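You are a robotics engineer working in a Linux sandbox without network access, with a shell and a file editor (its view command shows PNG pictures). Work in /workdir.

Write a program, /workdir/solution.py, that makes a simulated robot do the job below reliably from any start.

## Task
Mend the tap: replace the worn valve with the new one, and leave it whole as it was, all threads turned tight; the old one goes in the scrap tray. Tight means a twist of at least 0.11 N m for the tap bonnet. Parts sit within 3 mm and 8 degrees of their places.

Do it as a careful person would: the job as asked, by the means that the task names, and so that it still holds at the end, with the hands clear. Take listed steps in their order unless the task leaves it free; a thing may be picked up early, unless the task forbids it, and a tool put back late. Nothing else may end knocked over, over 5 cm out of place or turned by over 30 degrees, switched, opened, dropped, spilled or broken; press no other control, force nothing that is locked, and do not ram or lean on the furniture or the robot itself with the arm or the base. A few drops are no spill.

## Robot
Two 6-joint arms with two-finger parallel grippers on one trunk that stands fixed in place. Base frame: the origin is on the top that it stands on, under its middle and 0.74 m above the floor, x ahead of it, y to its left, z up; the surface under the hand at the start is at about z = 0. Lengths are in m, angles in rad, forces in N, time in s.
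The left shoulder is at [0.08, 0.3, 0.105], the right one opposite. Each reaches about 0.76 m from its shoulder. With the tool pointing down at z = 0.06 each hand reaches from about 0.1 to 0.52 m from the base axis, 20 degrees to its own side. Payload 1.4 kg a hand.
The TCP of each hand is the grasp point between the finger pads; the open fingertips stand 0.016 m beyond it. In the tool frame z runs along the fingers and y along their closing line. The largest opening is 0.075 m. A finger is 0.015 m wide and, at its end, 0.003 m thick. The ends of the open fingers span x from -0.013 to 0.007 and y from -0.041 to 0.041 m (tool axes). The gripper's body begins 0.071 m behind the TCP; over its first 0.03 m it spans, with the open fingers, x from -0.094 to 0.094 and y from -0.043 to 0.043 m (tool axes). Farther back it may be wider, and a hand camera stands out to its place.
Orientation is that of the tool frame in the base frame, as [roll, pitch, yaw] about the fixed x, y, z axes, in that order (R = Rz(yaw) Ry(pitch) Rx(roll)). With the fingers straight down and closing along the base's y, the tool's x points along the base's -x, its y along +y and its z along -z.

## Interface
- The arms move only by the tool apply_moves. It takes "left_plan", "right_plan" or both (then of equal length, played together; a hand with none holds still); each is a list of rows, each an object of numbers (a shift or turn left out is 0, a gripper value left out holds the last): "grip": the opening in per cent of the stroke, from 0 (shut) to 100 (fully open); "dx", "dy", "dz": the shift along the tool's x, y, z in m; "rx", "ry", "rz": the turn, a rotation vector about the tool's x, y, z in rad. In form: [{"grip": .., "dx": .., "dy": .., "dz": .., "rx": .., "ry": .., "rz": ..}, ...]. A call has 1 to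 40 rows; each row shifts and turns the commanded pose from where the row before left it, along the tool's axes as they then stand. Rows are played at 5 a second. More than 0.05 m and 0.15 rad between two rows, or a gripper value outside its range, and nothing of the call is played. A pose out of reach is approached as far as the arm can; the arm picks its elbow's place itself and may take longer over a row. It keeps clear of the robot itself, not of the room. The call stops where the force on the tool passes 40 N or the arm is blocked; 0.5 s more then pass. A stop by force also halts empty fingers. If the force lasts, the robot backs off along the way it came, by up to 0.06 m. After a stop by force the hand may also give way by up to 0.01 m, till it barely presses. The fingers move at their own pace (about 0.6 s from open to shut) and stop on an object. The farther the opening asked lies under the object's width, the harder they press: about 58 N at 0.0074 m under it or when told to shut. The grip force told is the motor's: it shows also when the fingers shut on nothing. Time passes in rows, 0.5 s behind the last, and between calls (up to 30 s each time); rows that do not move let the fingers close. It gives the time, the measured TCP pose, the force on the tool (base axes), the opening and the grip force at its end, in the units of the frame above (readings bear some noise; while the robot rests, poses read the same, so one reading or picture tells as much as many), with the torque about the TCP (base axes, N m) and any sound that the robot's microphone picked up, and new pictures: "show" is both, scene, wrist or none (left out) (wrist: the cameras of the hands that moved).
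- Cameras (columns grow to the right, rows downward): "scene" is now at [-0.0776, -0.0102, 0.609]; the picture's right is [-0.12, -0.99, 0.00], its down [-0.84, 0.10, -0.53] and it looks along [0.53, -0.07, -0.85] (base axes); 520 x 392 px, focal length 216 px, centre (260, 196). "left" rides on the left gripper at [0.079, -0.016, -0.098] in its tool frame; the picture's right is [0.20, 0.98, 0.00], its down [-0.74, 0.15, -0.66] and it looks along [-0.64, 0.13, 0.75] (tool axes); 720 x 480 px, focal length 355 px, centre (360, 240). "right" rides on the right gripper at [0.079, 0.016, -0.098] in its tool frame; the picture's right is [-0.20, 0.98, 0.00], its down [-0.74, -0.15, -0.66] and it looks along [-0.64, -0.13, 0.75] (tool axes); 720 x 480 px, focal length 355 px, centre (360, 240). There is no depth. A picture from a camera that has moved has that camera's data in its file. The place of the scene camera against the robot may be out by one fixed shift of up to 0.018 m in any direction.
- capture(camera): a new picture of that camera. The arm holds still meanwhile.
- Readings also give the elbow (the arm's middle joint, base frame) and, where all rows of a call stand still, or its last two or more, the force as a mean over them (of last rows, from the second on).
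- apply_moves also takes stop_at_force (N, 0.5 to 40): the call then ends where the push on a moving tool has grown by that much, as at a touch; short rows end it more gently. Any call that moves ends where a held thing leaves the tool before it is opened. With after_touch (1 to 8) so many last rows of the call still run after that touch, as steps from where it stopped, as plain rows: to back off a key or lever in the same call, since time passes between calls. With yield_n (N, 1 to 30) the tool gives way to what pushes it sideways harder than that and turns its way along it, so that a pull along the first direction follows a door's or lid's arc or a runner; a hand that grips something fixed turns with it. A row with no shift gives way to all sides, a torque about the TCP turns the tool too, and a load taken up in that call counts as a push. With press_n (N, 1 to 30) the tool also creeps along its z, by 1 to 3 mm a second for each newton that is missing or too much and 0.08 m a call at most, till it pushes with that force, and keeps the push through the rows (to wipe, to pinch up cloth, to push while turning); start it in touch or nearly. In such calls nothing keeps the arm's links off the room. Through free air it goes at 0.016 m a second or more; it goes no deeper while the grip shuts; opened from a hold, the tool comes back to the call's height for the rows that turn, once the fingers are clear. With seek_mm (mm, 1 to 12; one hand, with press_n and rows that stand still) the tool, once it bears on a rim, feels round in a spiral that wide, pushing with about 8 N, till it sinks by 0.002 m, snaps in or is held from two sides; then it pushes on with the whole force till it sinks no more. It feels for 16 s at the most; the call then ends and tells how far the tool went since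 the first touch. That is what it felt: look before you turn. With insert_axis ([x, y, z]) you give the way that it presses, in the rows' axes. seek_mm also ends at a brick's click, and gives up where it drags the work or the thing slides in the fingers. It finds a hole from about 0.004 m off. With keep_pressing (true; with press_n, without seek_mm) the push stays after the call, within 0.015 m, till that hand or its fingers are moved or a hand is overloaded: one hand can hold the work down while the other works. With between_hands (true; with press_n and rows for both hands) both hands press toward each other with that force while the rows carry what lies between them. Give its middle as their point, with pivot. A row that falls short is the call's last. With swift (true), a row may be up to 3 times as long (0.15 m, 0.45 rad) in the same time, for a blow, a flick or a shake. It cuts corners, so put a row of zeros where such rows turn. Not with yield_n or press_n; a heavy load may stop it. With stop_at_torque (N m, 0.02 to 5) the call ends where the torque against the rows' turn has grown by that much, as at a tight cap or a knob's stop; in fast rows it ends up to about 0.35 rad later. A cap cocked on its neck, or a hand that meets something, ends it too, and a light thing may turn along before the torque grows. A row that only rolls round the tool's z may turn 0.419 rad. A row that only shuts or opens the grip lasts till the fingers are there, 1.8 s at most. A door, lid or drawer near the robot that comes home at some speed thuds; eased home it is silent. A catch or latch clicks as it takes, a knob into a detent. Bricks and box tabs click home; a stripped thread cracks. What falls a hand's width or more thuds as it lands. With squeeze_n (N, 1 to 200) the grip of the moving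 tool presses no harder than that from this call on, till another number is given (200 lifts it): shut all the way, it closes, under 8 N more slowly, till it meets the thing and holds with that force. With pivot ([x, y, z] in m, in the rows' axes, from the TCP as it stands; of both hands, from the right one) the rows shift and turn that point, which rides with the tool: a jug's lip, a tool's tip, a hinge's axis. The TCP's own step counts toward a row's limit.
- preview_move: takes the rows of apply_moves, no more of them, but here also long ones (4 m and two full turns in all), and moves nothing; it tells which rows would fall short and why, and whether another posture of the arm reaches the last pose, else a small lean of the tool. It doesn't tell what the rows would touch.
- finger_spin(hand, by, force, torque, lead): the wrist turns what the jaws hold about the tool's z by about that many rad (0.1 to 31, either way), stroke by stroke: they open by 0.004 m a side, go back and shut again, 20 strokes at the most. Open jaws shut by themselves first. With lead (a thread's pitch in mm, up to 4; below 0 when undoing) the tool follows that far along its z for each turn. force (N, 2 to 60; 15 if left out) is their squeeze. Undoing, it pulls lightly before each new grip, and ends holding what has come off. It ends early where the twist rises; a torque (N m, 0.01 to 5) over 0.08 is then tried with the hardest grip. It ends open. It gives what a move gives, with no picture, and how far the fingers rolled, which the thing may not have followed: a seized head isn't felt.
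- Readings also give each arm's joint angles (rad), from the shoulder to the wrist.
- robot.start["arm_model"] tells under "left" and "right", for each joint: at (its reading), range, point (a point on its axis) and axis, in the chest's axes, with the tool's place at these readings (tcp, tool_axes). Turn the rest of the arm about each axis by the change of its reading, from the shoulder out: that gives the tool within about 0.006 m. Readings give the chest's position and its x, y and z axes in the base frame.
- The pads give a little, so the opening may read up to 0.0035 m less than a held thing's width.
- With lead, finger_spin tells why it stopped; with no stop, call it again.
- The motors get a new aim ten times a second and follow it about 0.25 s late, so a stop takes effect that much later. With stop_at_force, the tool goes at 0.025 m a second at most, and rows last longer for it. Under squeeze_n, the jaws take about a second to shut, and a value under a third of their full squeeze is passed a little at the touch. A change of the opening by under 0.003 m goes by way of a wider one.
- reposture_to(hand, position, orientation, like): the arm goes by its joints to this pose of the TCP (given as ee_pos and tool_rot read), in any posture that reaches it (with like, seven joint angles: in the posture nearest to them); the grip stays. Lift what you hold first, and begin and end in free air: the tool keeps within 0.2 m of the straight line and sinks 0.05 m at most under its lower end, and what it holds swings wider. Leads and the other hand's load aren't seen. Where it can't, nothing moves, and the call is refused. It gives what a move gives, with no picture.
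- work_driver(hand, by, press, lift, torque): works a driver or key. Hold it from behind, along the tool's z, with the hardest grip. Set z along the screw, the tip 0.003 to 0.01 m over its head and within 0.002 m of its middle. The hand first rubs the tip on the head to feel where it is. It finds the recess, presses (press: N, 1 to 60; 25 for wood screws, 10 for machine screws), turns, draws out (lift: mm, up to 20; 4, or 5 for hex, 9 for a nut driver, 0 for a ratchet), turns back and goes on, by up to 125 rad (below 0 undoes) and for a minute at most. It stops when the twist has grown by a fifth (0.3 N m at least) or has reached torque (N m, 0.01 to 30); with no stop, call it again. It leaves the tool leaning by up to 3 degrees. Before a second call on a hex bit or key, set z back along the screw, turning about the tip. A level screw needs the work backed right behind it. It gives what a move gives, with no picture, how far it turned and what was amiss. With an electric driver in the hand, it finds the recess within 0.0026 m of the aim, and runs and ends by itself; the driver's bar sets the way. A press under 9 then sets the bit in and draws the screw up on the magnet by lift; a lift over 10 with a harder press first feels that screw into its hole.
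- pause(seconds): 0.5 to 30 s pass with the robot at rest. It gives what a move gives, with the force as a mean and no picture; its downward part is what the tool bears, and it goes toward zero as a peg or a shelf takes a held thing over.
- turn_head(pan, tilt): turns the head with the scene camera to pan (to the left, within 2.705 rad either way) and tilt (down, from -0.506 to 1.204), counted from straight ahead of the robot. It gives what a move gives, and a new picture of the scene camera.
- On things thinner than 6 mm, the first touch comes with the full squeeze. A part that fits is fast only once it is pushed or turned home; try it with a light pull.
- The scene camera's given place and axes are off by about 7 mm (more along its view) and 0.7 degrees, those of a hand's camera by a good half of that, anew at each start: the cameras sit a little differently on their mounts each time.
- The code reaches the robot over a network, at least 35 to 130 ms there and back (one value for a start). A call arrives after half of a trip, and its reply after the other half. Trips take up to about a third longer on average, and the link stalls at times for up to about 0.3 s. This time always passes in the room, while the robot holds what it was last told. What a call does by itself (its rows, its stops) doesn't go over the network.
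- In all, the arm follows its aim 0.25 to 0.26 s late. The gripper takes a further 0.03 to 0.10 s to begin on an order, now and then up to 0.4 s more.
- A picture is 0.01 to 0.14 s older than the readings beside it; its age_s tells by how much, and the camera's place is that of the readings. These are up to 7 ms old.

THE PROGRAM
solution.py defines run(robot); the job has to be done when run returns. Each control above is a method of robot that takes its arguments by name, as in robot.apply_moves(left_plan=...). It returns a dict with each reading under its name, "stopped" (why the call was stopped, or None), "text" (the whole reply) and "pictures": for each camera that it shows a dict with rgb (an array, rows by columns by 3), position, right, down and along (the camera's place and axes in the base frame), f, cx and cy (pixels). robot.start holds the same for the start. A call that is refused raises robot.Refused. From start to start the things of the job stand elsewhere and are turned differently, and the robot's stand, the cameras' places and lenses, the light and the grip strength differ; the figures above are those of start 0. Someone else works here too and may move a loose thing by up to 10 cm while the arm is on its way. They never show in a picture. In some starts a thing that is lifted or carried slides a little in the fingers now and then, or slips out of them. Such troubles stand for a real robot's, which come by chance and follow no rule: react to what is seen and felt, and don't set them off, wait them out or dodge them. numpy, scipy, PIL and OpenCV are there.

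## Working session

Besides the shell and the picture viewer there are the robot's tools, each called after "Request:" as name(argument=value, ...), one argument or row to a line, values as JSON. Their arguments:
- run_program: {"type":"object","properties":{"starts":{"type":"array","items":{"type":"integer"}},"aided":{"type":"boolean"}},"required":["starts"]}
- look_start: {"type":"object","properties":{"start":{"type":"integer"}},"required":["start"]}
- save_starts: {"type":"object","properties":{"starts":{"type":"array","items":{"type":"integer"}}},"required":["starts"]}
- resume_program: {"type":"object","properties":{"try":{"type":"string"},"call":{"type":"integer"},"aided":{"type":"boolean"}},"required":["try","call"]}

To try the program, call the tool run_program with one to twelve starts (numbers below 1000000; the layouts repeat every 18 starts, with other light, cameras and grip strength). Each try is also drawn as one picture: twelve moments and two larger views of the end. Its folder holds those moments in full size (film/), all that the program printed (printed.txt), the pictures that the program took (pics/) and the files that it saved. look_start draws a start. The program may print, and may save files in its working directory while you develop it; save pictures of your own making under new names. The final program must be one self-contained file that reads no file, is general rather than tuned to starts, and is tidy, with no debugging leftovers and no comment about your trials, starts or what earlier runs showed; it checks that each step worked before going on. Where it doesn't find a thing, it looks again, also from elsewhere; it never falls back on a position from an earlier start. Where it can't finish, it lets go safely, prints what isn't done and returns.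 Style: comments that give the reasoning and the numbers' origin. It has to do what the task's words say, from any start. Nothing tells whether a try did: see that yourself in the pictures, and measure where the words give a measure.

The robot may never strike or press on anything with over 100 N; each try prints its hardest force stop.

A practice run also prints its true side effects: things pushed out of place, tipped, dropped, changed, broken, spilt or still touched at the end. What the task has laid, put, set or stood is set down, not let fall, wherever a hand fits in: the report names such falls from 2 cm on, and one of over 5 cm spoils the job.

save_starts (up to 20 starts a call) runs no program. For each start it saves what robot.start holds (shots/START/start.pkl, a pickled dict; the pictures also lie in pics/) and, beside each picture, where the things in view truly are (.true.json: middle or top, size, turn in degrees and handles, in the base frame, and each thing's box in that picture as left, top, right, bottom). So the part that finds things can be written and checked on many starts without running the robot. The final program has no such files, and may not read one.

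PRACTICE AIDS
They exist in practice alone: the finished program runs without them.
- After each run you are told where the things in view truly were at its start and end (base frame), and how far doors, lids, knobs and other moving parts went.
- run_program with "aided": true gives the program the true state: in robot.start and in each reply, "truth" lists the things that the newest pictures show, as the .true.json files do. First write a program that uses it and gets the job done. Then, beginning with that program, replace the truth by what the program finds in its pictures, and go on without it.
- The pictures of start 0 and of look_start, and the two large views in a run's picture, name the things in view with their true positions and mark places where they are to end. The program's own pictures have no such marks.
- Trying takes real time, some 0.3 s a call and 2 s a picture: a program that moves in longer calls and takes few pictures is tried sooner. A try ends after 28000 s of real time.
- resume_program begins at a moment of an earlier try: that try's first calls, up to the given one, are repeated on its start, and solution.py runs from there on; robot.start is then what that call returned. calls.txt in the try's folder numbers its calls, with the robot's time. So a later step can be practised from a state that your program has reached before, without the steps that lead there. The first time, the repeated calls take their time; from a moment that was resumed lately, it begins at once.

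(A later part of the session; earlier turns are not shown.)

```bash
cd /workdir; wc -l src/*.py; cat src/00_head.py src/10_arm.py
```

```text
   88 src/00_head.py
  200 src/10_arm.py
   86 src/20_shape.py
  124 src/25_models.py
  181 src/30_view.py
  172 src/40_eyes.py
   49 src/50_bench.py
  111 src/60_hand.py
  273 src/70_job.py
 1284 total
"""Mend the dispenser tap: swap its worn valve for the new one."""
import cv2
import numpy as np
from scipy.ndimage import gaussian_filter1d
from scipy.spatial import ConvexHull

MM = 1e-3
UP = np.array([0.0, 0.0, 1.0])


class Trouble(Exception):
    """A step did not work; the text says which."""


# ---------------------------------------------------------------- poses

def rot(v):
    """The rotation matrix of a rotation vector."""
    return cv2.Rodrigues(np.asarray(v, float))[0]


def rotvec(R):
    """The rotation vector of a matrix that turns by less than half a turn."""
    w = np.array([R[2, 1] - R[1, 2], R[0, 2] - R[2, 0], R[1, 0] - R[0, 1]]) / 2
    size = np.linalg.norm(w)
    return w * np.arctan2(size, (np.trace(R) - 1) / 2) / max(size, 1e-12)


def pose(p=(0, 0, 0), R=np.eye(3)):
    T = np.eye(4)
    T[:3, :3], T[:3, 3] = R, p
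    return T


def upright(p, yaw=0.0):
    return pose(p, rot(UP * yaw))


def inv(T):
    return pose(-T[:3, 3] @ T[:3, :3], T[:3, :3].T)


def carried(T, points):
    return np.asarray(points) @ T[:3, :3].T + T[:3, 3]


def nudged(T, d):
    """T shifted by d[:3] and turned about its own origin by d[3:]."""
    return pose(T[:3, 3] + d[:3], rot(d[3:]) @ T[:3, :3])


def gap(A, B):
    """The nudge that takes A to B."""
    return np.r_[B[:3, 3] - A[:3, 3], rotvec(B[:3, :3] @ A[:3, :3].T)]


def raised(T, height):
    return pose(T[:3, 3] + UP * height, T[:3, :3])


def wrap(angle):
    return (angle + np.pi) % (2 * np.pi) - np.pi


def tool_at(p, yaw, pitch=0.0):
    """Fingers down, the camera behind them as seen along yaw; pitch swings them forward."""
    return pose(p, rot(UP * yaw) @ rot([0, -pitch, 0]) @ np.diag([-1.0, 1.0, -1.0]))


def yaw_of(tool):
    return np.arctan2(-tool[0, 1], tool[1, 1])


def grid(*axes):
    return np.stack(np.meshgrid(*axes, indexing="ij"), -1).reshape(-1, len(axes))


def spread(sideways, height, tilt, yaw=0.001):
    """The covariance of a pose from its errors in mm and rad."""
    return np.diag(np.r_[np.array([sideways, sideways, height]) * MM, tilt, tilt, yaw] ** 2)


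def frame_of(picture):
    """A camera's pose as told; the told axes are rounded, so they are squared up."""
    u, _, v = np.linalg.svd(np.array([picture[k] for k in ("right", "down", "along")]).T)
    return pose(picture["position"], u @ v)


# ---------------------------------------------------------------- the arm

JOINTS = [0, 1, 3, 4, 5, 6]  # the third of the seven readings is a dummy
# Friction keeps each joint about this far behind its aim (rad). The first
# figure includes that joint's gear play, which its motor does not read.
LAG = np.array([8.0, 8.0, 8.0, 6.0, 5.0, 3.0]) * 1e-3
PLAY = 2.5e-3
STROKE = 75 * MM
# What the pictures have to teach, as slices of one vector: the joints' zero
# errors, the arm's shift on the bench, the camera's seat, the tap's place.
ZEROS, SHIFT, SEAT, TAP = slice(0, 6), slice(6, 9), slice(9, 15), slice(15, 17)


class Arm:
    """The right arm. Poses going in and out are true ones, over a bench at z = 0."""

    def __init__(self, robot):
        self.robot = robot
        start = robot.start
        model, chest = start["arm_model"]["right"], np.array(start["chest position"])
        self.home = np.array(model["at"])[JOINTS]
        self.limits = np.array(model["range"])[JOINTS]
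        self.points = np.array(model["point"])[JOINTS] + chest
        self.axes = np.array(model["axis"])[JOINTS]
        self.axes /= np.linalg.norm(self.axes, axis=1)[:, None]
        u, _, v = np.linalg.svd(np.array(model["tool_axes"]).T)
        self.tcp = pose(np.array(model["tcp"]) + chest, u @ v)
        self.q = np.array(start["right_joint angles"])[JOINTS]
        self.read(start)
        self.aim = self.q.copy()
        self.mount = inv(self.fk(self.q)[0]) @ frame_of(start["pictures"]["right"])
        # The brief gives 2 to 6 degrees but only some millimetres at the
        # fingertips, so the shift is expected to cancel most of the zero errors.
        spread = np.r_[[0.04] * 6, [0.007] * 3, [0.004] * 3, [0.007] * 3, [0.02] * 2]
        mix = np.eye(17)
        mix[SHIFT, ZEROS] = -self.fk(self.ik(tool_at([0.25, -0.2, 0.1], 0.5), self.q))[1][:3]
        self.state, self.cov = np.zeros(17), mix @ np.diag(spread ** 2) @ mix.T

    def fk(self, q):
        """The tool's pose and Jacobian in the maker's model."""
        R, t = np.eye(3), np.zeros(3)
        points, axes = np.empty((6, 3)), np.empty((6, 3))
        for i in range(6):
            points[i], axes[i] = R @ self.points[i] + t, R @ self.axes[i]
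            R = R @ rot(self.axes[i] * (q[i] - self.home[i]))
            t = points[i] - R @ self.points[i]
        T = pose(t, R) @ self.tcp
        return T, np.vstack([np.cross(axes, T[:3, 3] - points).T, axes.T])

    def ik(self, T, q):
        for _ in range(40):
            now, J = self.fk(q)
            step = np.linalg.solve(J.T @ J + 1e-6 * np.eye(6), J.T @ gap(now, T))
            size = np.abs(step).max()
            q = q + step * 0.4 / max(size, 0.4)
            if size < 1e-5:
                break
        return q

    def read(self, reply):
        """Joints are worked out from the pose reading, which has more digits than theirs."""
        roll, pitch, yaw = reply["right_tool_rot"]
        R = rot([0, 0, yaw]) @ rot([0, pitch, 0]) @ rot([roll, 0, 0])
        q = self.ik(pose(reply["right_ee_pos"], R), np.array(reply["right_joint angles"])[JOINTS])
        q[0] = np.clip(self.q[0], q[0] - PLAY, q[0] + PLAY)
        self.reply, self.q, self.width = reply, q, reply["right_width"]

    def tool(self, state=None):
        state = self.state if state is None else state
        return pose(state[SHIFT]) @ self.fk(self.q + state[ZEROS])[0]

    def seat(self, state=None):
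        """The camera's pose in the tool's frame."""
        return nudged(self.mount, (self.state if state is None else state)[SEAT])

    def bearing(self, p):
        """The direction of a point from the arm's foot."""
        return np.arctan2(p[1] - self.points[0, 1], p[0] - self.points[0, 0])

    def solve(self, T, q=None):
        """The joints for a true pose, whether within their ranges or not."""
        if q is None:
            bearing = self.bearing(T[:3, 3])
            q = np.array([bearing, 0.2, 1.8, 1.1, 1.57, wrap(bearing - yaw_of(T))])
        zeros = self.state[ZEROS]
        return self.ik(pose(-self.state[SHIFT]) @ T, q + zeros) - zeros

    def room(self, q):
        """How far the nearest joint is from its stop."""
        return min((q - self.limits[:, 0]).min(), (self.limits[:, 1] - q).min())

    def eased(self, T, q=None):
        """Joints for T. High up, the wrist cannot point straight down: it then leans outward."""
        q = self.solve(T, q)
        for _ in range(4):
            excess = q[3] - self.limits[3, 1] + 0.02
            if excess < 0.003:
                break
            T = nudged(T, np.r_[0, 0, 0, -excess * self.fk(q)[1][3:, 3]])
            q = self.solve(T, q)
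        return q

    def rows(self, aims):
        """Rows from the present aim through these joint aims."""
        rows, before = [], self.fk(self.aim)[0]
        for q in aims:
            after = self.fk(q)[0]
            step = inv(before) @ after
            rows.append(dict(zip(("dx", "dy", "dz", "rx", "ry", "rz"),
                                 np.r_[step[:3, 3], rotvec(step[:3, :3])].tolist())))
            before = after
        return rows

    def play(self, aims, opening=None, **options):
        """Run through joint aims, split into rows and calls of a legal size."""
        path = []
        for before, after in zip([self.aim] + aims, aims):
            d = gap(self.fk(before)[0], self.fk(after)[0])
            n = int(max(np.linalg.norm(d[:3]) / 0.045, np.linalg.norm(d[3:]) / 0.145)) + 1
            path += list(np.linspace(before, after, n + 1)[1:])
        for first in range(0, len(path), 40):
            aims = path[first:first + 40]
            rows = self.rows(aims)
            if opening is not None:
                rows[0]["grip"] = min(100.0, 100 * opening / STROKE)
            self.read(self.robot.apply_moves(right_plan=rows, **options))
            self.aim = aims[-1]
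            if self.reply["stopped"] or "out of reach" in self.reply["text"]:
                self.aim = self.q.copy()
                return False
        return True

    def follow(self, poses, opening=None, free=True, **options):
        """One row per pose; each joint's aim leads by its lag on the side it moves to."""
        q, lead, aims = self.q, self.aim - self.q, []
        for T in poses:
            after = self.eased(T, q)
            step = after - q
            lead = np.clip(lead + np.sign(step) * np.maximum(np.abs(step) - 0.001, 0) * 4, -LAG, LAG)
            aims.append(np.clip(after + lead, self.limits[:, 0] + 0.005, self.limits[:, 1] - 0.005))
            q = after
        done = self.play(aims, opening, **options)
        if done and free:
            # The robot's own aim cannot be read and drifts from this one. In
            # free air the lead has to be the expected one, which sets it right.
            self.aim = self.aim - np.clip((self.aim - self.q - lead) / 2, -0.004, 0.004)
        return done

    def move(self, T, pace=20 * MM, **options):
        """Go straight to T, at so much a row."""
        now = self.tool()
        d = gap(now, T)
        n = int(max(np.linalg.norm(d[:3]) / pace, np.linalg.norm(d[3:]) / 0.12)) + 1
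        return self.follow([nudged(now, d * k / n) for k in range(1, n + 1)], **options)

    def trim(self, T, within=0.8 * MM, tip=(0, 0, 0)):
        """Bring a point of the tool to where it is in pose T, to within so much sideways.

        The joints stick and slip in jumps of 3 to 7 mrad, up to 1.5 mm each.
        So only three are used, the shoulder for the height and two of the
        wrist for the rest, and each is urged on a little until it has gone.
        """
        used = [1, 3, 4]
        for _ in range(14):
            tool, J = self.tool(), self.fk(self.q + self.state[ZEROS])[1]
            J = (J[:3] + np.cross(J[3:].T, tool[:3, :3] @ tip).T)[:, used]
            miss = carried(T, tip) - carried(tool, tip)
            need = np.linalg.solve(J.T @ J + 4e-4 * np.eye(3), J.T @ miss)
            urged = np.abs(need) * np.linalg.norm(J, axis=0) > [1.2 * MM, within, within]
            if not urged.any():
                return
            way, size = np.sign(need), np.minimum(np.abs(need), 0.008)
            lead = (self.aim - self.q)[used]
            more = way * np.minimum(np.maximum(way * lead + np.maximum(size, 0.0025), 0.003 + size), 0.03)
            aim = self.aim.copy()
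            aim[used] = self.q[used] + np.where(urged, more, lead)
            self.play([np.clip(aim, *self.limits.T)])

    def dip(self, depth):
        """Sink by the shoulder alone. At the tap's height that goes straight down, without sideways jumps."""
        turn = -depth / self.fk(self.q)[1][2, 1]
        aims = [self.aim.copy() for _ in range(3)]
        for k, aim in enumerate(aims):
            aim[1] = self.q[1] + np.sign(turn) * LAG[1] + turn * (k + 1) / 3
        self.play(aims)

    def relax(self):
        """Aim at where the arm is, so that it stays there when it lets go."""
        self.play([self.q.copy()])

    def grip(self, opening, **options):
        self.play([self.aim, self.aim], opening, **options)

    def learn(self, G, d, prior, after):
        """Kalman update from a fit that moved G @ state by d and narrowed prior to after."""
        K = self.cov @ G.T @ np.linalg.inv(prior)
        self.state = self.state + K @ d
        self.cov = self.cov - K @ (prior - after) @ K.T
```

```bash
cd /workdir; cat src/20_shape.py src/25_models.py src/30_view.py
```

```text
# ---------------------------------------------------------------- shapes and their edges

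def circle(r, z, n):
    a = np.linspace(0, 2 * np.pi, n, endpoint=False)
    return (np.c_[r * np.cos(a), r * np.sin(a), np.full(n, z)],
            np.c_[-np.sin(a), np.cos(a), np.zeros(n)])


class Shape:
    """Sample points on a rigid thing's edges, and the convex pieces that hide them.

    Sizes go in as millimetres. They were measured once, by fitting these
    same edges to pictures from many sides.
    """

    def __init__(self):
        self.points, self.tangents = np.empty((0, 3)), np.empty((0, 3))
        self.double = np.empty(0, bool)
        self.outlines, self.solids, self.corners = [], [], []

    def edge(self, points, tangents, double=False):
        """double: a chamfer or wire, which shows as a thin line rather than as a step."""
        self.points = np.vstack([self.points, points * MM])
        self.tangents = np.vstack([self.tangents, tangents])
        self.double = np.r_[self.double, np.full(len(points), double)]

    def line(self, a, b, n, double=False):
        a, b = np.array(a, float), np.array(b, float)
        along = (np.arange(n)[:, None] + 0.5) / n
        self.edge(a + (b - a) * along, np.tile((b - a) / np.linalg.norm(b - a), (n, 1)), double)

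    def ring(self, r, z, n, frame=np.eye(4), double=False):
        points, tangents = circle(r, z, n)
        self.edge(carried(frame, points), tangents @ frame[:3, :3].T, double)

    def solid(self, corners):
        corners = np.array(corners, float) * MM
        planes = ConvexHull(corners).equations
        self.solids.append(planes[np.unique(planes.round(5), axis=0, return_index=True)[1]])
        self.corners.append(corners)

    def box(self, xs, ys, zs):
        self.solid([[x, y, z] for x in xs for y in ys for z in zs])

    def rod(self, r, z0, z1, n=0, frame=np.eye(4), top=None):
        """A cylinder, or a cone with that top radius; n samples on each flank."""
        self.solid(carried(frame, np.vstack([circle(r, z0, 20)[0], circle(top or r, z1, 20)[0]])))
        if n:
            self.outlines.append((r, z0 + (z1 - z0) * (np.arange(n) + 0.5) / n, frame))

    def add(self, other, height):
        """Take in another shape, standing at a height (m) on this one's axis."""
        self.edge((other.points + UP * height) / MM, other.tangents, other.double)
        self.outlines += [(r, z + height / MM, frame) for r, z, frame in other.outlines]
        for corners in other.corners:
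            self.solid((corners + UP * height) / MM)

    def hides(self, points, eye):
        """Which points lie behind a solid, by over 0.3 mm, as seen from the eye."""
        hidden = np.zeros(len(points), bool)
        for planes in self.solids:
            height = points @ planes[:, :3].T + planes[:, 3] + 0.3 * MM
            slope = (eye - points) @ planes[:, :3].T
            cut = -height / np.where(slope == 0, 1e-12, slope)
            hidden |= np.where(slope < 0, cut, 0).max(1) < np.where(slope >= 0, cut, 1).min(1)
        return hidden

    def distance(self, points):
        """A lower bound on how far the nearest of the points is from the solids."""
        return min((points @ planes[:, :3].T + planes[:, 3]).max(1).min() for planes in self.solids)

    def seen(self, eye):
        """The edges in sight of an eye, all in the thing's own frame."""
        points, tangents, double = [self.points], [self.tangents], [self.double]
        for r, heights, frame in self.outlines:
            x, y, _ = carried(inv(frame), eye / MM)
            for a in np.arctan2(y, x) + np.array([-1, 1]) * np.arccos(min(r / np.hypot(x, y), 1)):
                flank = np.array([r * np.cos(a), r * np.sin(a), 0]) + np.outer(heights, UP)
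                points.append(carried(frame, flank) * MM)
                tangents.append(np.tile(frame[:3, 2], (len(heights), 1)))
                double.append(np.zeros(len(heights), bool))
        points, tangents, double = np.vstack(points), np.vstack(tangents), np.concatenate(double)
        keep = ~self.hides(points, eye)
        return points[keep], tangents[keep], double[keep]


RIM = 95.5 * MM  # the top of the tap's open neck


def finger_shape(width):
    """Both fingers at an opening, in the tool's frame. Corners: x, thickness, z."""
    corners = np.array([[3.6, 0.3, 16.9], [5.1, 2.6, 16.3], [5.3, 7.4, -11.4], [5.0, 25.7, -54.9],
                        [-8.1, -0.5, 13.8], [-49.5, 2.0, -32.8],
                        [5.3, 0.7, -11.4], [5.0, 2.5, -54.9], [-30.5, 1.0, -11.4],
                        [-24.0, 7.4, -11.4], [-6.5, 2.6, 13.8], [-49.5, 18.0, -44.0]])
    shape = Shape()
    for side in (-1, 1):
        c = (corners + [0, width / MM / 2, 0]) * [1, side, 1]
        for a, b, n in ((0, 1, 2), (1, 2, 10), (2, 3, 16), (0, 4, 4), (4, 5, 16)):
            inset = (c[b] - c[a]) * (0.3 if n == 2 else 0.1)
            shape.line(c[a] + inset, c[b] - inset, n)
        shape.solid(c[[0, 1, 2, 4, 6, 8, 9, 10]])
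        shape.solid(c[[2, 3, 5, 6, 7, 8, 9, 11]])
    return shape


def stand_shape(bare):
    """The tap's body on its bracket, about the point of the bench under its axis."""
    shape = Shape()
    x0, x1, y = -12.3, 58.9, 44.7
    plate = [(x0, -y, 3), (x0, y, 3), (x1, y, 3), (x1, -y, 3)]
    for a, b in zip(plate, plate[1:] + plate[:1]):
        shape.line(a, b, 24, double=True)
    for x in (-3.7, 33.4):
        for y in (-36, 36):
            shape.ring(3.6, 4.8, 10, pose([x, y, 0]))
    front, back, y, top = 44.0, 47.0, 34.5, 87.8
    shape.box((front, back), (-y, y), (0, top))
    for x in (front, back):
        shape.line((x, -y, top), (x, y, top), 24, double=True)
    for side in (-y, y):
        shape.line((front, side, 6), (front, side, top), 16, double=True)
    inlet = pose([0, 0, 68.3], np.array([[0, 0, 1.0], [1, 0, 0], [0, 1, 0]]))
    shape.rod(8.9, 16, 39.3, 8, inlet)
    shape.rod(16.8, 39.3, front, frame=inlet)
    shape.rod(15.5, back, back + 8, frame=inlet)
    shape.ring(16.8, 39.3, 30, inlet)
    shape.ring(16.8, front - 0.5, 30, inlet)
    shape.rod(15.9, 65, 84, 6)
    shape.ring(15.9, 65, 40)
    shape.rod(6.7, 37, 65)
    shape.ring(6.7, 37, 16)
    if bare:
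        shape.rod(13.2, 84, RIM / MM)
        shape.ring(11.2, RIM / MM, 40)
    return shape


def valve_shape():
    shape = Shape()
    shape.rod(10.5, 0, 16, 6)
    shape.rod(4.0, 16, 45.5, 10)
    for r, z, n in ((10.5, 0, 32), (10.5, 16, 32), (4.0, 16, 12), (4.0, 45.5, 16), (2.6, 47, 10)):
        shape.ring(r, z, n)
    return shape


def spring_shape():
    shape = Shape()
    shape.rod(6.6, 0.8, 21.2, 8)
    shape.ring(6.6, 0.5, 24)
    shape.ring(6.6, 21.5, 24)
    return shape


def bonnet_shape():
    shape = Shape()
    shape.rod(17.9, 0, 21.4, 8)
    shape.rod(17.7, 21.4, 26, top=11)
    shape.rod(10.7, 26, 40.3, 5)
    for r, z, n in ((17.7, 0, 40), (17.7, 21.4, 40), (10.7, 40.3, 30), (9.7, 41.4, 30)):
        shape.ring(r, z, n)
    return shape


def lever_shape():
    """The hub, with the blade toward -x."""
    shape = Shape()
    shape.rod(14.2, 0, 15, 6)
    shape.ring(14.2, 0, 40)
    shape.ring(14.2, 15, 40)
    blade = [(-13, 7.2), (-35, 10.1), (-39.5, 7)]
    shape.solid([[x, side * y, z] for x, y in blade for side in (-1, 1) for z in (12, 16)])
    for z in (12, 16):
        shape.line((-39.5, -5, z), (-39.5, 5, z), 4)
        for side in (-1, 1):
            shape.line((-15, side * 7.4, z), (-35, side * 10.1, z), 8)
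    return shape


def tray_shape():
    shape = Shape()
    for side in (-1, 1):
        shape.box((side * 39.5, side * 42.5), (-55, 55), (0, 25))
        shape.box((-42.5, 42.5), (side * 52, side * 55), (0, 25))
    return shape


def leaflet_shape():
    """An A3 sheet that leans back from its foot, made wider since its ends are not looked for."""
    shape = Shape()
    shape.solid([[x, y, z] for x, z in ((0, 0), (130, 265), (200, 0)) for y in (-400, 400)])
    return shape


def hand_points(opening):
    """Points all over the fingers, the gripper's under side and the camera (tool's frame)."""
    half, points = opening / MM / 2, []
    for z in np.linspace(-45, 16, 8):
        back = np.interp(z, [-45, -33, 14], [-60, -50, -8])
        thick = np.interp(z, [-55, -11, 16], [26, 7.5, 2.6])
        points.append(grid(np.linspace(back, 5, 5), [-half - thick, -half, half, half + thick], [z]))
    xs = np.linspace(-94, 10, 9)
    points.append(grid(xs, np.linspace(-1, 1, 9) * (half + 26), [-45]))
    points.append(grid(xs, [-46, 46], [-62, -80, -100]))
    points.append(grid(np.linspace(68, 96, 3), np.linspace(2, 30, 3), [-87]))
    return np.vstack(points) * MM



# ---------------------------------------------------------------- pictures

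class View:
    """One picture, its camera's pose, and the known things that may hide others."""

    def __init__(self, picture, camera):
        self.rgb = np.asarray(picture["rgb"])[..., :3].astype(np.float32)
        self.f, self.camera = picture["f"], camera
        self.centre = np.array([picture["cx"], picture["cy"]]) - 0.5  # pixel centres count from 0
        # Logarithms make an edge's strength independent of light and colour cast.
        self.log = np.log(cv2.GaussianBlur(self.rgb, (0, 0), 0.6) + 20)
        self.screens = {}

    def project(self, points):
        local = carried(inv(self.camera), points)
        return self.f * local[..., :2] / np.maximum(local[..., 2:], 1e-3) + self.centre

    def rays(self, pixels):
        flat = (np.asarray(pixels, float) - self.centre) / self.f
        return np.concatenate([flat, np.ones_like(flat[..., :1])], -1) @ self.camera[:3, :3].T

    def on_level(self, pixels, z):
        """Where the rays through pixels come down to a height."""
        rays, eye = self.rays(pixels), self.camera[:3, 3]
        return eye + rays * (z - eye[2]) / np.minimum(rays[..., 2:], -1e-3)

    def within(self, pixels, margin=4):
        size = np.array(self.rgb.shape[1::-1])
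        return ((pixels > margin) & (pixels < size - margin)).all(-1)

    def sample(self, image, points, outside=0.0):
        """An image of this picture's size, read where points show in it."""
        pixels = self.project(points)
        inside = self.within(pixels, 1)
        columns, rows = np.round(pixels * inside[:, None]).astype(int).T
        return np.where(inside, image[rows, columns], outside)

    def gradients(self):
        return [cv2.Sobel(self.log, cv2.CV_32F, *axis) / 8 for axis in ((1, 0), (0, 1))]

    def slope(self):
        gx, gy = self.gradients()
        return np.sqrt((gx * gx + gy * gy).mean(2))

    def edges(self, shape, T):
        """A shape's edges in sight: points, pixels, normals in the picture, double or not."""
        eye = self.camera[:3, 3]
        points, tangents, double = shape.seen(carried(inv(T), eye))
        points, tangents = carried(T, points), tangents @ T[:3, :3].T
        pixels = self.project(points)
        along = self.project(points + 1e-4 * tangents) - pixels
        along /= np.linalg.norm(along, axis=1)[:, None] + 1e-12
        keep = self.within(pixels)
        # A screen's own edge would be taken for the shape's within about 1 mm of it.
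        sideways = np.cross(tangents, points - eye)
        sideways *= MM / (np.linalg.norm(sideways, axis=1)[:, None] + 1e-12)
        for screen, place in self.screens.values():
            for side in (-1, 1) if screen is not shape else ():
                local = carried(inv(place), (points + side * sideways)[keep])
                keep[keep] = ~screen.hides(local, carried(inv(place), eye))
        return points[keep], pixels[keep], np.c_[-along[:, 1], along[:, 0]][keep], double[keep]

    def profiles(self, pixels, normals, reach):
        """The picture across each edge point, in half pixels, averaged over 5 px along it."""
        across = np.arange(-reach - 0.5, reach + 0.6, 0.5)
        along = np.arange(-2, 3)[:, None] * normals[:, None, None, ::-1] * [1, -1]
        grid = pixels[:, None, None] + across[:, None, None] * normals[:, None, None] + along
        grid = grid.reshape(len(pixels), -1, 2).astype(np.float32)
        values = cv2.remap(self.log, grid, None, cv2.INTER_LINEAR, borderMode=cv2.BORDER_REPLICATE)
        return across[1:-1], values.reshape(len(pixels), -1, 5, 3).mean(2)

    def nearest_steps(self, pixels, normals, double, blur):
        """For each edge point the offset of the likeliest step, and a weight for its clearness."""
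        across, values = self.profiles(pixels, normals, int(2.5 * blur + 2))
        step = np.sqrt(((values[:, 2:] - values[:, :-2]) ** 2).mean(2))
        step[double] = np.sqrt(gaussian_filter1d(step[double] ** 2, 2.0, axis=1))
        inner = step[:, 1:-1]
        peak = (inner >= step[:, :-2]) & (inner > step[:, 2:])
        merit = peak * inner / (inner + 0.05) * np.exp(-0.5 * (across[1:-1] / blur) ** 2)
        i, k = np.arange(len(step)), merit.argmax(1) + 1
        a, b, c = step[i, k - 1], step[i, k], step[i, k + 1]
        offset = across[k] + np.clip(0.25 * (a - c) / np.minimum(a - 2 * b + c, -1e-9), -0.25, 0.25)
        return offset, (merit.max(1) > 0) * b ** 2 / (b ** 2 + 0.03 ** 2)

    def fit(self, shape, T, prior, blurs=(2.0, 1.2, 0.8), first=None):
        """Nudge a shape from T until its edges lie on the picture's.

        Gives the nudge of T, its covariance, and the share of edge points
        that found a clear step within 0.8 px.
        """
        d = np.zeros(6) if first is None else first
        cov, share, stiffness = prior, 0.0, np.linalg.inv(prior)
        for blur in blurs:
            now = nudged(T, d)
            points, pixels, normals, double = self.edges(shape, now)
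            if len(points) < 12:
                return d, prior, 0.0
            offset, clear = self.nearest_steps(pixels, normals, double, blur)
            J = np.array([((self.project(carried(nudged(now, e) @ inv(now), points)) - pixels)
                           * normals).sum(1) for e in 1e-5 * np.eye(6)]).T / 1e-5
            change = np.zeros(6)
            for _ in range(4):
                miss = offset - J @ change
                weight = clear / (1 + (2 * miss / blur) ** 2) / blur ** 2
                cov = np.linalg.inv(J.T @ (weight[:, None] * J) + stiffness)
                change = cov @ (J.T @ (weight * offset) - stiffness @ d)
            d = gap(T, nudged(now, change))
            share = (clear * (np.abs(offset - J @ change) < 0.8)).mean()
        return d, cov, share

    def edge_maps(self):
        """For eight directions, how much each pixel looks like an edge with that normal."""
        if not hasattr(self, "maps"):
            gx, gy = self.gradients()
            xx, xy, yy = (gx * gx).mean(2), (gx * gy).mean(2), (gy * gy).mean(2)
            self.maps = []
            for a in np.arange(8) * np.pi / 8:
                c, s = np.float32(np.cos(a)), np.float32(np.sin(a))
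                across = np.sqrt(np.maximum(c * c * xx + 2 * c * s * xy + s * s * yy, 0))
                along = np.sqrt(np.maximum(xx + yy - across ** 2, 0))
                self.maps.append(cv2.GaussianBlur((across / (across + along + 0.02)) ** 2, (0, 0), 1.0))
        return self.maps

    def slide(self, shape, T, reach):
        """The mean edge likeness for each shift of the shape's picture, up to reach px."""
        _, pixels, normals, _ = self.edges(shape, T)
        kinds = np.round(np.arctan2(normals[:, 1], normals[:, 0]) * 8 / np.pi).astype(int) % 8
        size = 2 * reach + 1
        score = np.zeros((size, size), np.float32)
        for (x, y), kind in zip(pixels, kinds):
            score += cv2.getRectSubPix(self.edge_maps()[kind], (size, size), (x, y))
        return score / max(len(pixels), 12)

    def search(self, shape, T, nudges, reach):
        """The best of these nudges, each also slid across the picture: a start for fit."""
        best = (-1.0, None)
        for d in nudges:
            now = nudged(T, d)
            score = self.slide(shape, now, reach)
            if score.max() > best[0]:
                y, x = np.array(np.unravel_index(score.argmax(), score.shape)) - reach
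                swung = self.camera @ pose(R=rot([-y / self.f, x / self.f, 0])) @ inv(self.camera)
                best = (score.max(), gap(T, swung @ now))
        return best[1]

    def covered(self, margin):
        """A mask of the screens, grown by so many pixels."""
        mask = np.zeros(self.rgb.shape[:2], np.uint8)
        for shape, place in self.screens.values():
            for corners in shape.corners:
                corners = carried(place, corners)
                if carried(inv(self.camera), corners)[:, 2].min() > 0.01:
                    cv2.fillConvexPoly(mask, cv2.convexHull(self.project(corners).round().astype(np.int32)), 1)
        return cv2.dilate(mask, np.ones((2 * margin + 1,) * 2, np.uint8)) > 0

    def tint(self, shape, T):
        """log(red / blue) in the middle of a shape's pieces, as far as they are in sight."""
        eye = self.camera[:3, 3]
        points = carried(T, np.vstack([(c + c.mean(0)) / 2 for c in shape.corners]))
        keep = self.within(self.project(points))
        for screen, place in self.screens.values():
            if screen is not shape:
                keep &= ~screen.hides(carried(inv(place), points), carried(inv(place), eye))
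        tints = self.sample(self.log[..., 0] - self.log[..., 2], points[keep])
        return np.median(tints) if len(tints) else np.nan

    def blobs(self, mask, least):
        """The pixels of each patch of a mask, the largest first."""
        count, labels, stats, _ = cv2.connectedComponentsWithStats(mask.astype(np.uint8))
        order = [k for k in 1 + np.argsort(-stats[1:, 4]) if stats[k, 4] >= least]
        return [np.argwhere(labels == k)[:, ::-1] for k in order]

    def blue(self):
        r, g, b = np.moveaxis(self.log, 2, 0)
        return (b - r > 0.5) & (b - g > 0.15)

    def red(self):
        r, g, b = np.moveaxis(self.log, 2, 0)
        return (r - g > 0.45) & (r - b > 0.45) & (g - b < 0.25)
```

```bash
cd /workdir; cat src/40_eyes.py src/50_bench.py src/60_hand.py
```

```text
# ---------------------------------------------------------------- knowing where things are

class Thing:
    def __init__(self, name, shape):
        self.name, self.shape = name, shape
        self.place = None  # its pose, while it is known to be on the bench


class Part(Thing):
    """A part of the tap. Lengths go in as mm.

    seat: its foot's height in the whole tap. entry: the height at which its
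    foot, coming down, first meets what it fits. width: across the pads.
    hold: the TCP's height over its foot, which keeps the fingertips 2 mm or
    more off the bench and off the tap's rim. squeeze: N. tint: log(red / blue).
    """

    def __init__(self, name, shape, seat, entry, width, hold, squeeze, tint):
        super().__init__(name, shape)
        self.seat, self.entry, self.width, self.hold = seat * MM, entry * MM, width * MM, hold * MM
        self.squeeze, self.tint = squeeze, tint
        self.corners = np.vstack(shape.corners)
        self.height = self.corners[:, 2].max()
        self.cov = None      # of its place
        self.in_hand = None  # its pose in the tool's frame, while it is held


class Eyes:
    """The hand's camera, kept true by the fingers and the tap that it sees."""

    def __init__(self, arm, stack, things):
        self.arm, self.stack, self.things, self.held = arm, stack, things, None
        self.untouched = len(stack)  # so many parts still sit as they were found
        self.shapes = {}

    def tap(self, state=None):
        return pose([*(self.arm.state if state is None else state)[TAP], 0])

    def tap_shape(self, parts):
        key = tuple(part.name for part in parts)
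        if key not in self.shapes:
            covered = "bonnet" in key
            self.shapes[key] = shape = stand_shape(bare=not covered)
            for part in parts[2 if covered else 0:]:
                shape.add(part.shape, part.seat)
        return self.shapes[key]

    def snap(self):
        picture = self.arm.robot.capture(camera="right")["pictures"]["right"]
        return self.aimed(View(picture, None))

    def aimed(self, view):
        """Set a view's camera and screens from what is known now."""
        arm = self.arm
        view.camera = arm.tool() @ arm.seat()
        view.screens = {thing.name: (thing.shape, thing.place)
                        for thing in self.things if thing.place is not None}
        view.screens["fingers"] = (finger_shape(arm.width), arm.tool())
        view.screens["tap"] = (self.tap_shape(self.stack[:self.untouched]), self.tap())
        for part in self.stack[self.untouched:]:
            view.screens[part.name] = (part.shape, raised(self.tap(), part.seat))
        if self.held:
            view.screens[self.held.name] = (self.held.shape, arm.tool() @ self.held.in_hand)
        return view

    def calibrate(self, view, shape, place, noise, nudges=None, reach=0):
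        """Fit a shape whose pose is place(state); learn from it if the fit is a clear one."""
        arm = self.arm
        T, G = place(arm.state), []
        for e in 1e-5 * np.eye(17):
            state = arm.state + e
            seen_as = view.camera @ inv(arm.tool(state) @ arm.seat(state)) @ place(state)
            G.append(gap(T, seen_as) / 1e-5)
        G = np.array(G).T
        prior = G @ arm.cov @ G.T + noise
        first = None if nudges is None else view.search(shape, T, nudges, reach)
        d, after, share = view.fit(shape, T, prior, (3.0, 2.0, 1.2, 0.8, 0.8), first)
        # 30 lies beyond the 99.99 % point of chi-square with six degrees of freedom.
        good = share > 0.5 and d @ np.linalg.solve(prior, d) < 30
        if good:
            arm.learn(G, d, prior, after)
            self.aimed(view)
        return good

    def see_fingers(self, view, search=False):
        steps = np.arange(-9, 10, 3) * MM
        nudges = [np.r_[d, 0, 0, 0] for d in grid(steps, steps, steps)] if search else None
        shape = view.screens["fingers"][0]
        view.screens = {}
        good = self.calibrate(view, shape, self.arm.tool, spread(0.15, 0.15, 0.001), nudges, 3)
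        self.aimed(view)
        return good

    def see_tap(self, view, reach=0):
        shape, nudges = view.screens["tap"][0], None
        if reach:
            tilts, high = np.radians([-4, -2, 0, 2, 4]), pose(UP * 0.12)
            nudges = [gap(self.tap(), nudged(self.tap() @ high, np.r_[0, 0, d, 0]) @ inv(high))
                      for d in grid(np.array([-8, 0, 8]) * MM, tilts, tilts)]
        elif len(view.edges(shape, self.tap())[0]) < 100:
            return False
        # What the arm's model leaves unexplained from one picture to the next.
        return self.calibrate(view, shape, self.tap, spread(0.35, 0.35, 0.002, 0.002), nudges, reach)

    def look(self):
        view = self.snap()
        self.arm.cov[SHIFT, SHIFT] += np.eye(3) * (0.15 * MM) ** 2
        self.see_tap(view)
        if self.held:
            self.see_held(view)
        return view

    def match(self, view, part, T, prior, reach):
        """Fit a part near T. Gives its pose, covariance and share; the share is 0 for a wrong colour."""
        first = view.search(part.shape, T, [np.zeros(6)], reach) if reach else None
        d, cov, share = view.fit(part.shape, T, prior, (3.0, 2.0, 1.2, 0.8, 0.8), first)
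        T = nudged(T, d)
        return T, cov, share * (abs(view.tint(part.shape, T) - part.tint) < 0.45)

    def see(self, view, part, reach=0):
        """Is a loose part where it is thought to be? If so, its place gets more exact."""
        prior = part.cov + spread(0.4, 0.4, 0.003)
        T, cov, share = self.match(view, part, part.place, prior, reach)
        if share > 0.45:
            part.place, part.cov = T, cov
        return share > 0.45

    def see_held(self, view):
        """Measure the held part in the fingers. It can slide along the pads and turn between them."""
        part, tool = self.held, self.arm.tool()
        T, (x, y, z) = tool @ part.in_hand, tool[:3, :3].T
        ways = np.array([np.r_[x, 0, 0, 0], np.r_[z, 0, 0, 0], np.r_[np.cross(y, (T - tool)[:3, 3]), y]])
        prior = ways.T @ np.diag([1.5 * MM, 1.5 * MM, 0.03]) ** 2 @ ways + spread(0.3, 0.3, 0.01, 0.02)
        T, _, share = self.match(view, part, T, prior, 6)
        if share > 0.45:
            part.in_hand = inv(tool) @ T
        return share > 0.45

    def find(self, view, part, bench):
        """Look all over a picture for a loose part."""
        part.place = None
        self.aimed(view)
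        strange = (view.slope() > 0.02) & ~view.covered(5)
        busy = cv2.boxFilter(strange.astype(np.float32), -1, (41, 41), normalize=False)
        anchors = grid(np.arange(20, busy.shape[1], 40), np.arange(20, busy.shape[0], 40))
        spots = view.on_level(anchors[busy[anchors[:, 1], anchors[:, 0]] > 40], part.height / 2)
        near = np.linalg.norm(spots - view.camera[:3, 3], axis=1) < 0.42
        guesses = []
        for spot in spots[near & bench.on_top(spots)]:
            T = upright([*spot[:2], 0])
            score = view.slide(part.shape, T, 24)
            shift = np.array(np.unravel_index(score.argmax(), score.shape))[::-1] - 24
            moved = view.on_level(view.project(spot) + shift, spot[2])
            guesses.append((score.max(), upright([*moved[:2], 0])))
        guesses.sort(key=lambda guess: -guess[0])
        fits = [self.match(view, part, T, spread(4, 2, 0.01), 0) for _, T in guesses[:6]]
        T, cov, share = max(fits, key=lambda fit: fit[2], default=(None, None, 0))
        if share > 0.5:
            part.place, part.cov = T, cov + spread(2, 1, 0.01)
        return share > 0.5

    def see_tray(self, view, tray):
        """The tray's place from a red patch of its size that the picture's border does not cut."""
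        for blob in view.blobs(view.red(), 200):
            outline = view.on_level(cv2.convexHull(blob)[:, 0], 12 * MM)[:, :2] / MM
            middle, (a, b), angle = cv2.minAreaRect(outline.astype(np.float32))
            if view.within(blob, 1).all() and 70 < min(a, b) < 115 and 95 < max(a, b) < 145:
                tray.place = upright([*np.array(middle) * MM, 0], np.radians(angle + 90 * (a > b)))
                return True
        return False


class Bench:
    """What the head's camera tells about the bench: roughly, but all at once."""

    def __init__(self, picture):
        self.view = View(picture, frame_of(picture))
        self.leaflet = self.find_leaflet()

    def find_leaflet(self):
        """The leaflet's pose, from the nearest long edge where the grey bench turns to paper."""
        view, best = self.view, (0.0, None)
        along = np.c_[np.zeros(60), np.linspace(-0.15, 0.15, 60), np.zeros(60)]
        light = view.log.mean(2)
        for x in np.arange(0.25, 0.62, 0.002):
            for yaw in np.radians(np.arange(-30, 31, 1.5)):
                T = upright([x, -0.13, 0], yaw)
                near, far = (view.sample(light, carried(T, along + [d, 0, 0])) for d in (-0.004, 0.004))
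                share = np.clip((far - near) / 0.15, -1, 1).mean()
                if share > best[0]:
                    best = (share, T)
            if best[0] > 0.6 and x > best[1][0, 3] + 0.01:
                return best[1]
        return best[1]

    def on_top(self, points):
        """Which points lie in front of the leaflet."""
        return carried(inv(self.leaflet), points)[..., 0] < 0

    def levers(self, foot):
        """Where blue things stand at the lever's height, the nearest to a foot first."""
        view = self.view
        spots = [view.on_level(blob, 0.126).mean(0) for blob in view.blobs(view.blue(), 25)]
        return sorted(spots, key=lambda p: np.linalg.norm((p - foot)[:2]))

    def free(self, points):
        """For points of the bench, how far the plain top reaches all round."""
        view, cell = self.view, 2 * MM
        xs, ys = np.arange(0, 0.5, cell), np.arange(-0.45, 0.15, cell)
        cells = grid(xs, ys, [0.0])
        # Scratches and soft shadows stay under this slope; outlines of things exceed it.
        smooth = view.sample(view.slope(), cells, 1.0) < 0.045
        smooth = (smooth & self.on_top(cells)).reshape(len(xs), len(ys))
        plain = np.zeros(smooth.shape, np.uint8)
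        columns, rows = view.blobs(smooth, 1)[0].T
        plain[rows, columns] = 1
        room = cv2.distanceTransform(np.pad(plain, 1), cv2.DIST_L2, 5)[1:-1, 1:-1] * cell
        i, j = np.round((points[:, :2] - [xs[0], ys[0]]) / cell).astype(int).T
        return room[i, j]


# ---------------------------------------------------------------- handling

# The fingertips, or the foot of a held part, pass 10 mm over the tap from here.
CRUISE = 0.16
OFF_CENTRE = -1.5 * MM  # the middle of the pads along the tool's x


class Hand:
    """Picks up and sets down, clear of all that is known to be on the bench."""

    def __init__(self, arm, eyes, bench):
        self.arm, self.eyes, self.bench = arm, eyes, bench
        self.leaflet = leaflet_shape()

    def obstacles(self, but=None):
        eyes = self.eyes
        found = [(thing.shape, thing.place) for thing in eyes.things
                 if thing.place is not None and thing is not but]
        if but not in eyes.stack:
            found.append((eyes.tap_shape(eyes.stack), eyes.tap()))
        return found + [(self.leaflet, self.bench.leaflet)]

    def clearance(self, T, opening, obstacles):
        """The hand's least distance from obstacles, on its way straight down to T."""
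        points = carried(T, hand_points(opening))
        if points[:, 2].min() < 1.5 * MM:
            return -1.0
        points = np.vstack([points + UP * h for h in (0, 0.02, 0.04, 0.07)])
        return min(shape.distance(carried(inv(place), points)) for shape, place in obstacles)

    def route(self, T, height=CRUISE):
        """Up, across and over T; round the arm's own foot, and without a turn past the wrist's stop."""
        arm = self.arm
        ends = [pose([*end[:2, 3], max(height, end[2, 3])], end[:3, :3]) for end in (arm.tool(), T)]
        foot = np.r_[arm.points[0, :2], 0]
        radii = [np.linalg.norm((end[:3, 3] - foot)[:2]) for end in ends]
        yaws = [arm.bearing(end[:3, 3]) + wrap(yaw_of(end) - arm.bearing(end[:3, 3])) for end in ends]
        leans = [rotvec(tool_at([0, 0, 0], yaw)[:3, :3].T @ end[:3, :3]) for yaw, end in zip(yaws, ends)]
        rise = int(np.ceil((ends[0][2, 3] - arm.tool()[2, 3]) / 0.02))
        poses = [nudged(arm.tool(), gap(arm.tool(), ends[0]) * k / rise) for k in range(1, rise + 1)]
        n = int(max(np.linalg.norm(gap(*ends)[:3]) / 0.025, abs(yaws[1] - yaws[0]) / 0.13)) + 1
        for s in np.arange(1, n + 1) / n:
            p, yaw, lean = ((1 - s) * a + s * b for a, b in ([end[:3, 3] for end in ends], yaws, leans))
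            out = (p - foot) * [1, 1, 0]
            p = p + out * max(min(*radii, 0.17) / np.linalg.norm(out) - 1, 0)
            poses.append(tool_at(p, yaw) @ pose(R=rot(lean)))
        return poses

    def travel(self, T, opening=None, height=CRUISE):
        return self.arm.follow(self.route(T, height), opening)

    def reaches(self, T):
        """Ask the robot whether the way to T keeps clear of its own body."""
        arm = self.arm
        route = self.route(T)
        poses = route[2::3] + [route[-1], nudged(T, gap(T, route[-1]) / 2), T]
        reply = arm.robot.preview_move(right_plan=arm.rows([arm.eased(way) for way in poses]))
        return "fall short" not in reply["text"]

    def choose(self, options, opening, but=None, least=4 * MM):
        """The best of (cost, tool pose) options: more clearance counts, up to 15 mm."""
        arm, obstacles, ranked = self.arm, self.obstacles(but), []
        for cost, T in options:
            if abs(wrap(yaw_of(T) - arm.bearing(T[:3, 3]))) < 1.95 and arm.room(arm.solve(T)) > 0.03:
                clear = self.clearance(T, opening, obstacles)
                if clear > least:
                    ranked.append((cost - min(clear, 15 * MM) / (5 * MM), T))
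        ranked.sort(key=lambda option: option[0])
        return next((T for _, T in ranked[:30] if self.reaches(T)), None)

    def in_sight(self, T, part, place):
        """The share of a part's edges that other things leave open to the camera at T."""
        eye = (T @ self.arm.seat())[:3, 3]
        points = carried(place, part.shape.points)
        hidden = np.zeros(len(points), bool)
        for shape, where in self.obstacles(part):
            hidden |= shape.hides(carried(inv(where), points), carried(inv(where), eye))
        return 1 - hidden.mean()

    @staticmethod
    def grasp(part, yaw, pitch=0.0):
        """The tool's pose on an upright part, in the part's frame."""
        return tool_at(UP * part.hold, yaw, pitch) @ pose([-OFF_CENTRE, 0, 0])

    def holds(self, part):
        return abs(self.arm.width - part.width) < 3 * MM

    def close_on(self, part, place):
        """Shut the fingers on a part that is at this place."""
        arm = self.arm
        arm.grip(0, squeeze_n=part.squeeze)
        if not self.holds(part):
            arm.grip(0)
        if not self.holds(part):
            return False
        part.in_hand = inv(arm.tool()) @ place
        part.in_hand[1, 3] = 0
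        part.place, self.eyes.held = None, part
        return True

    def let_go(self, opening):
        self.arm.relax()
        self.arm.grip(opening)
        self.eyes.held = None

    def lower(self, T, beyond):
        """Come down onto T and aim so far beyond it; gives the height over T where the tool rests."""
        self.arm.move(raised(T, -beyond), pace=1.5 * MM, free=False)
        return self.arm.tool()[2, 3] - T[2, 3]
```

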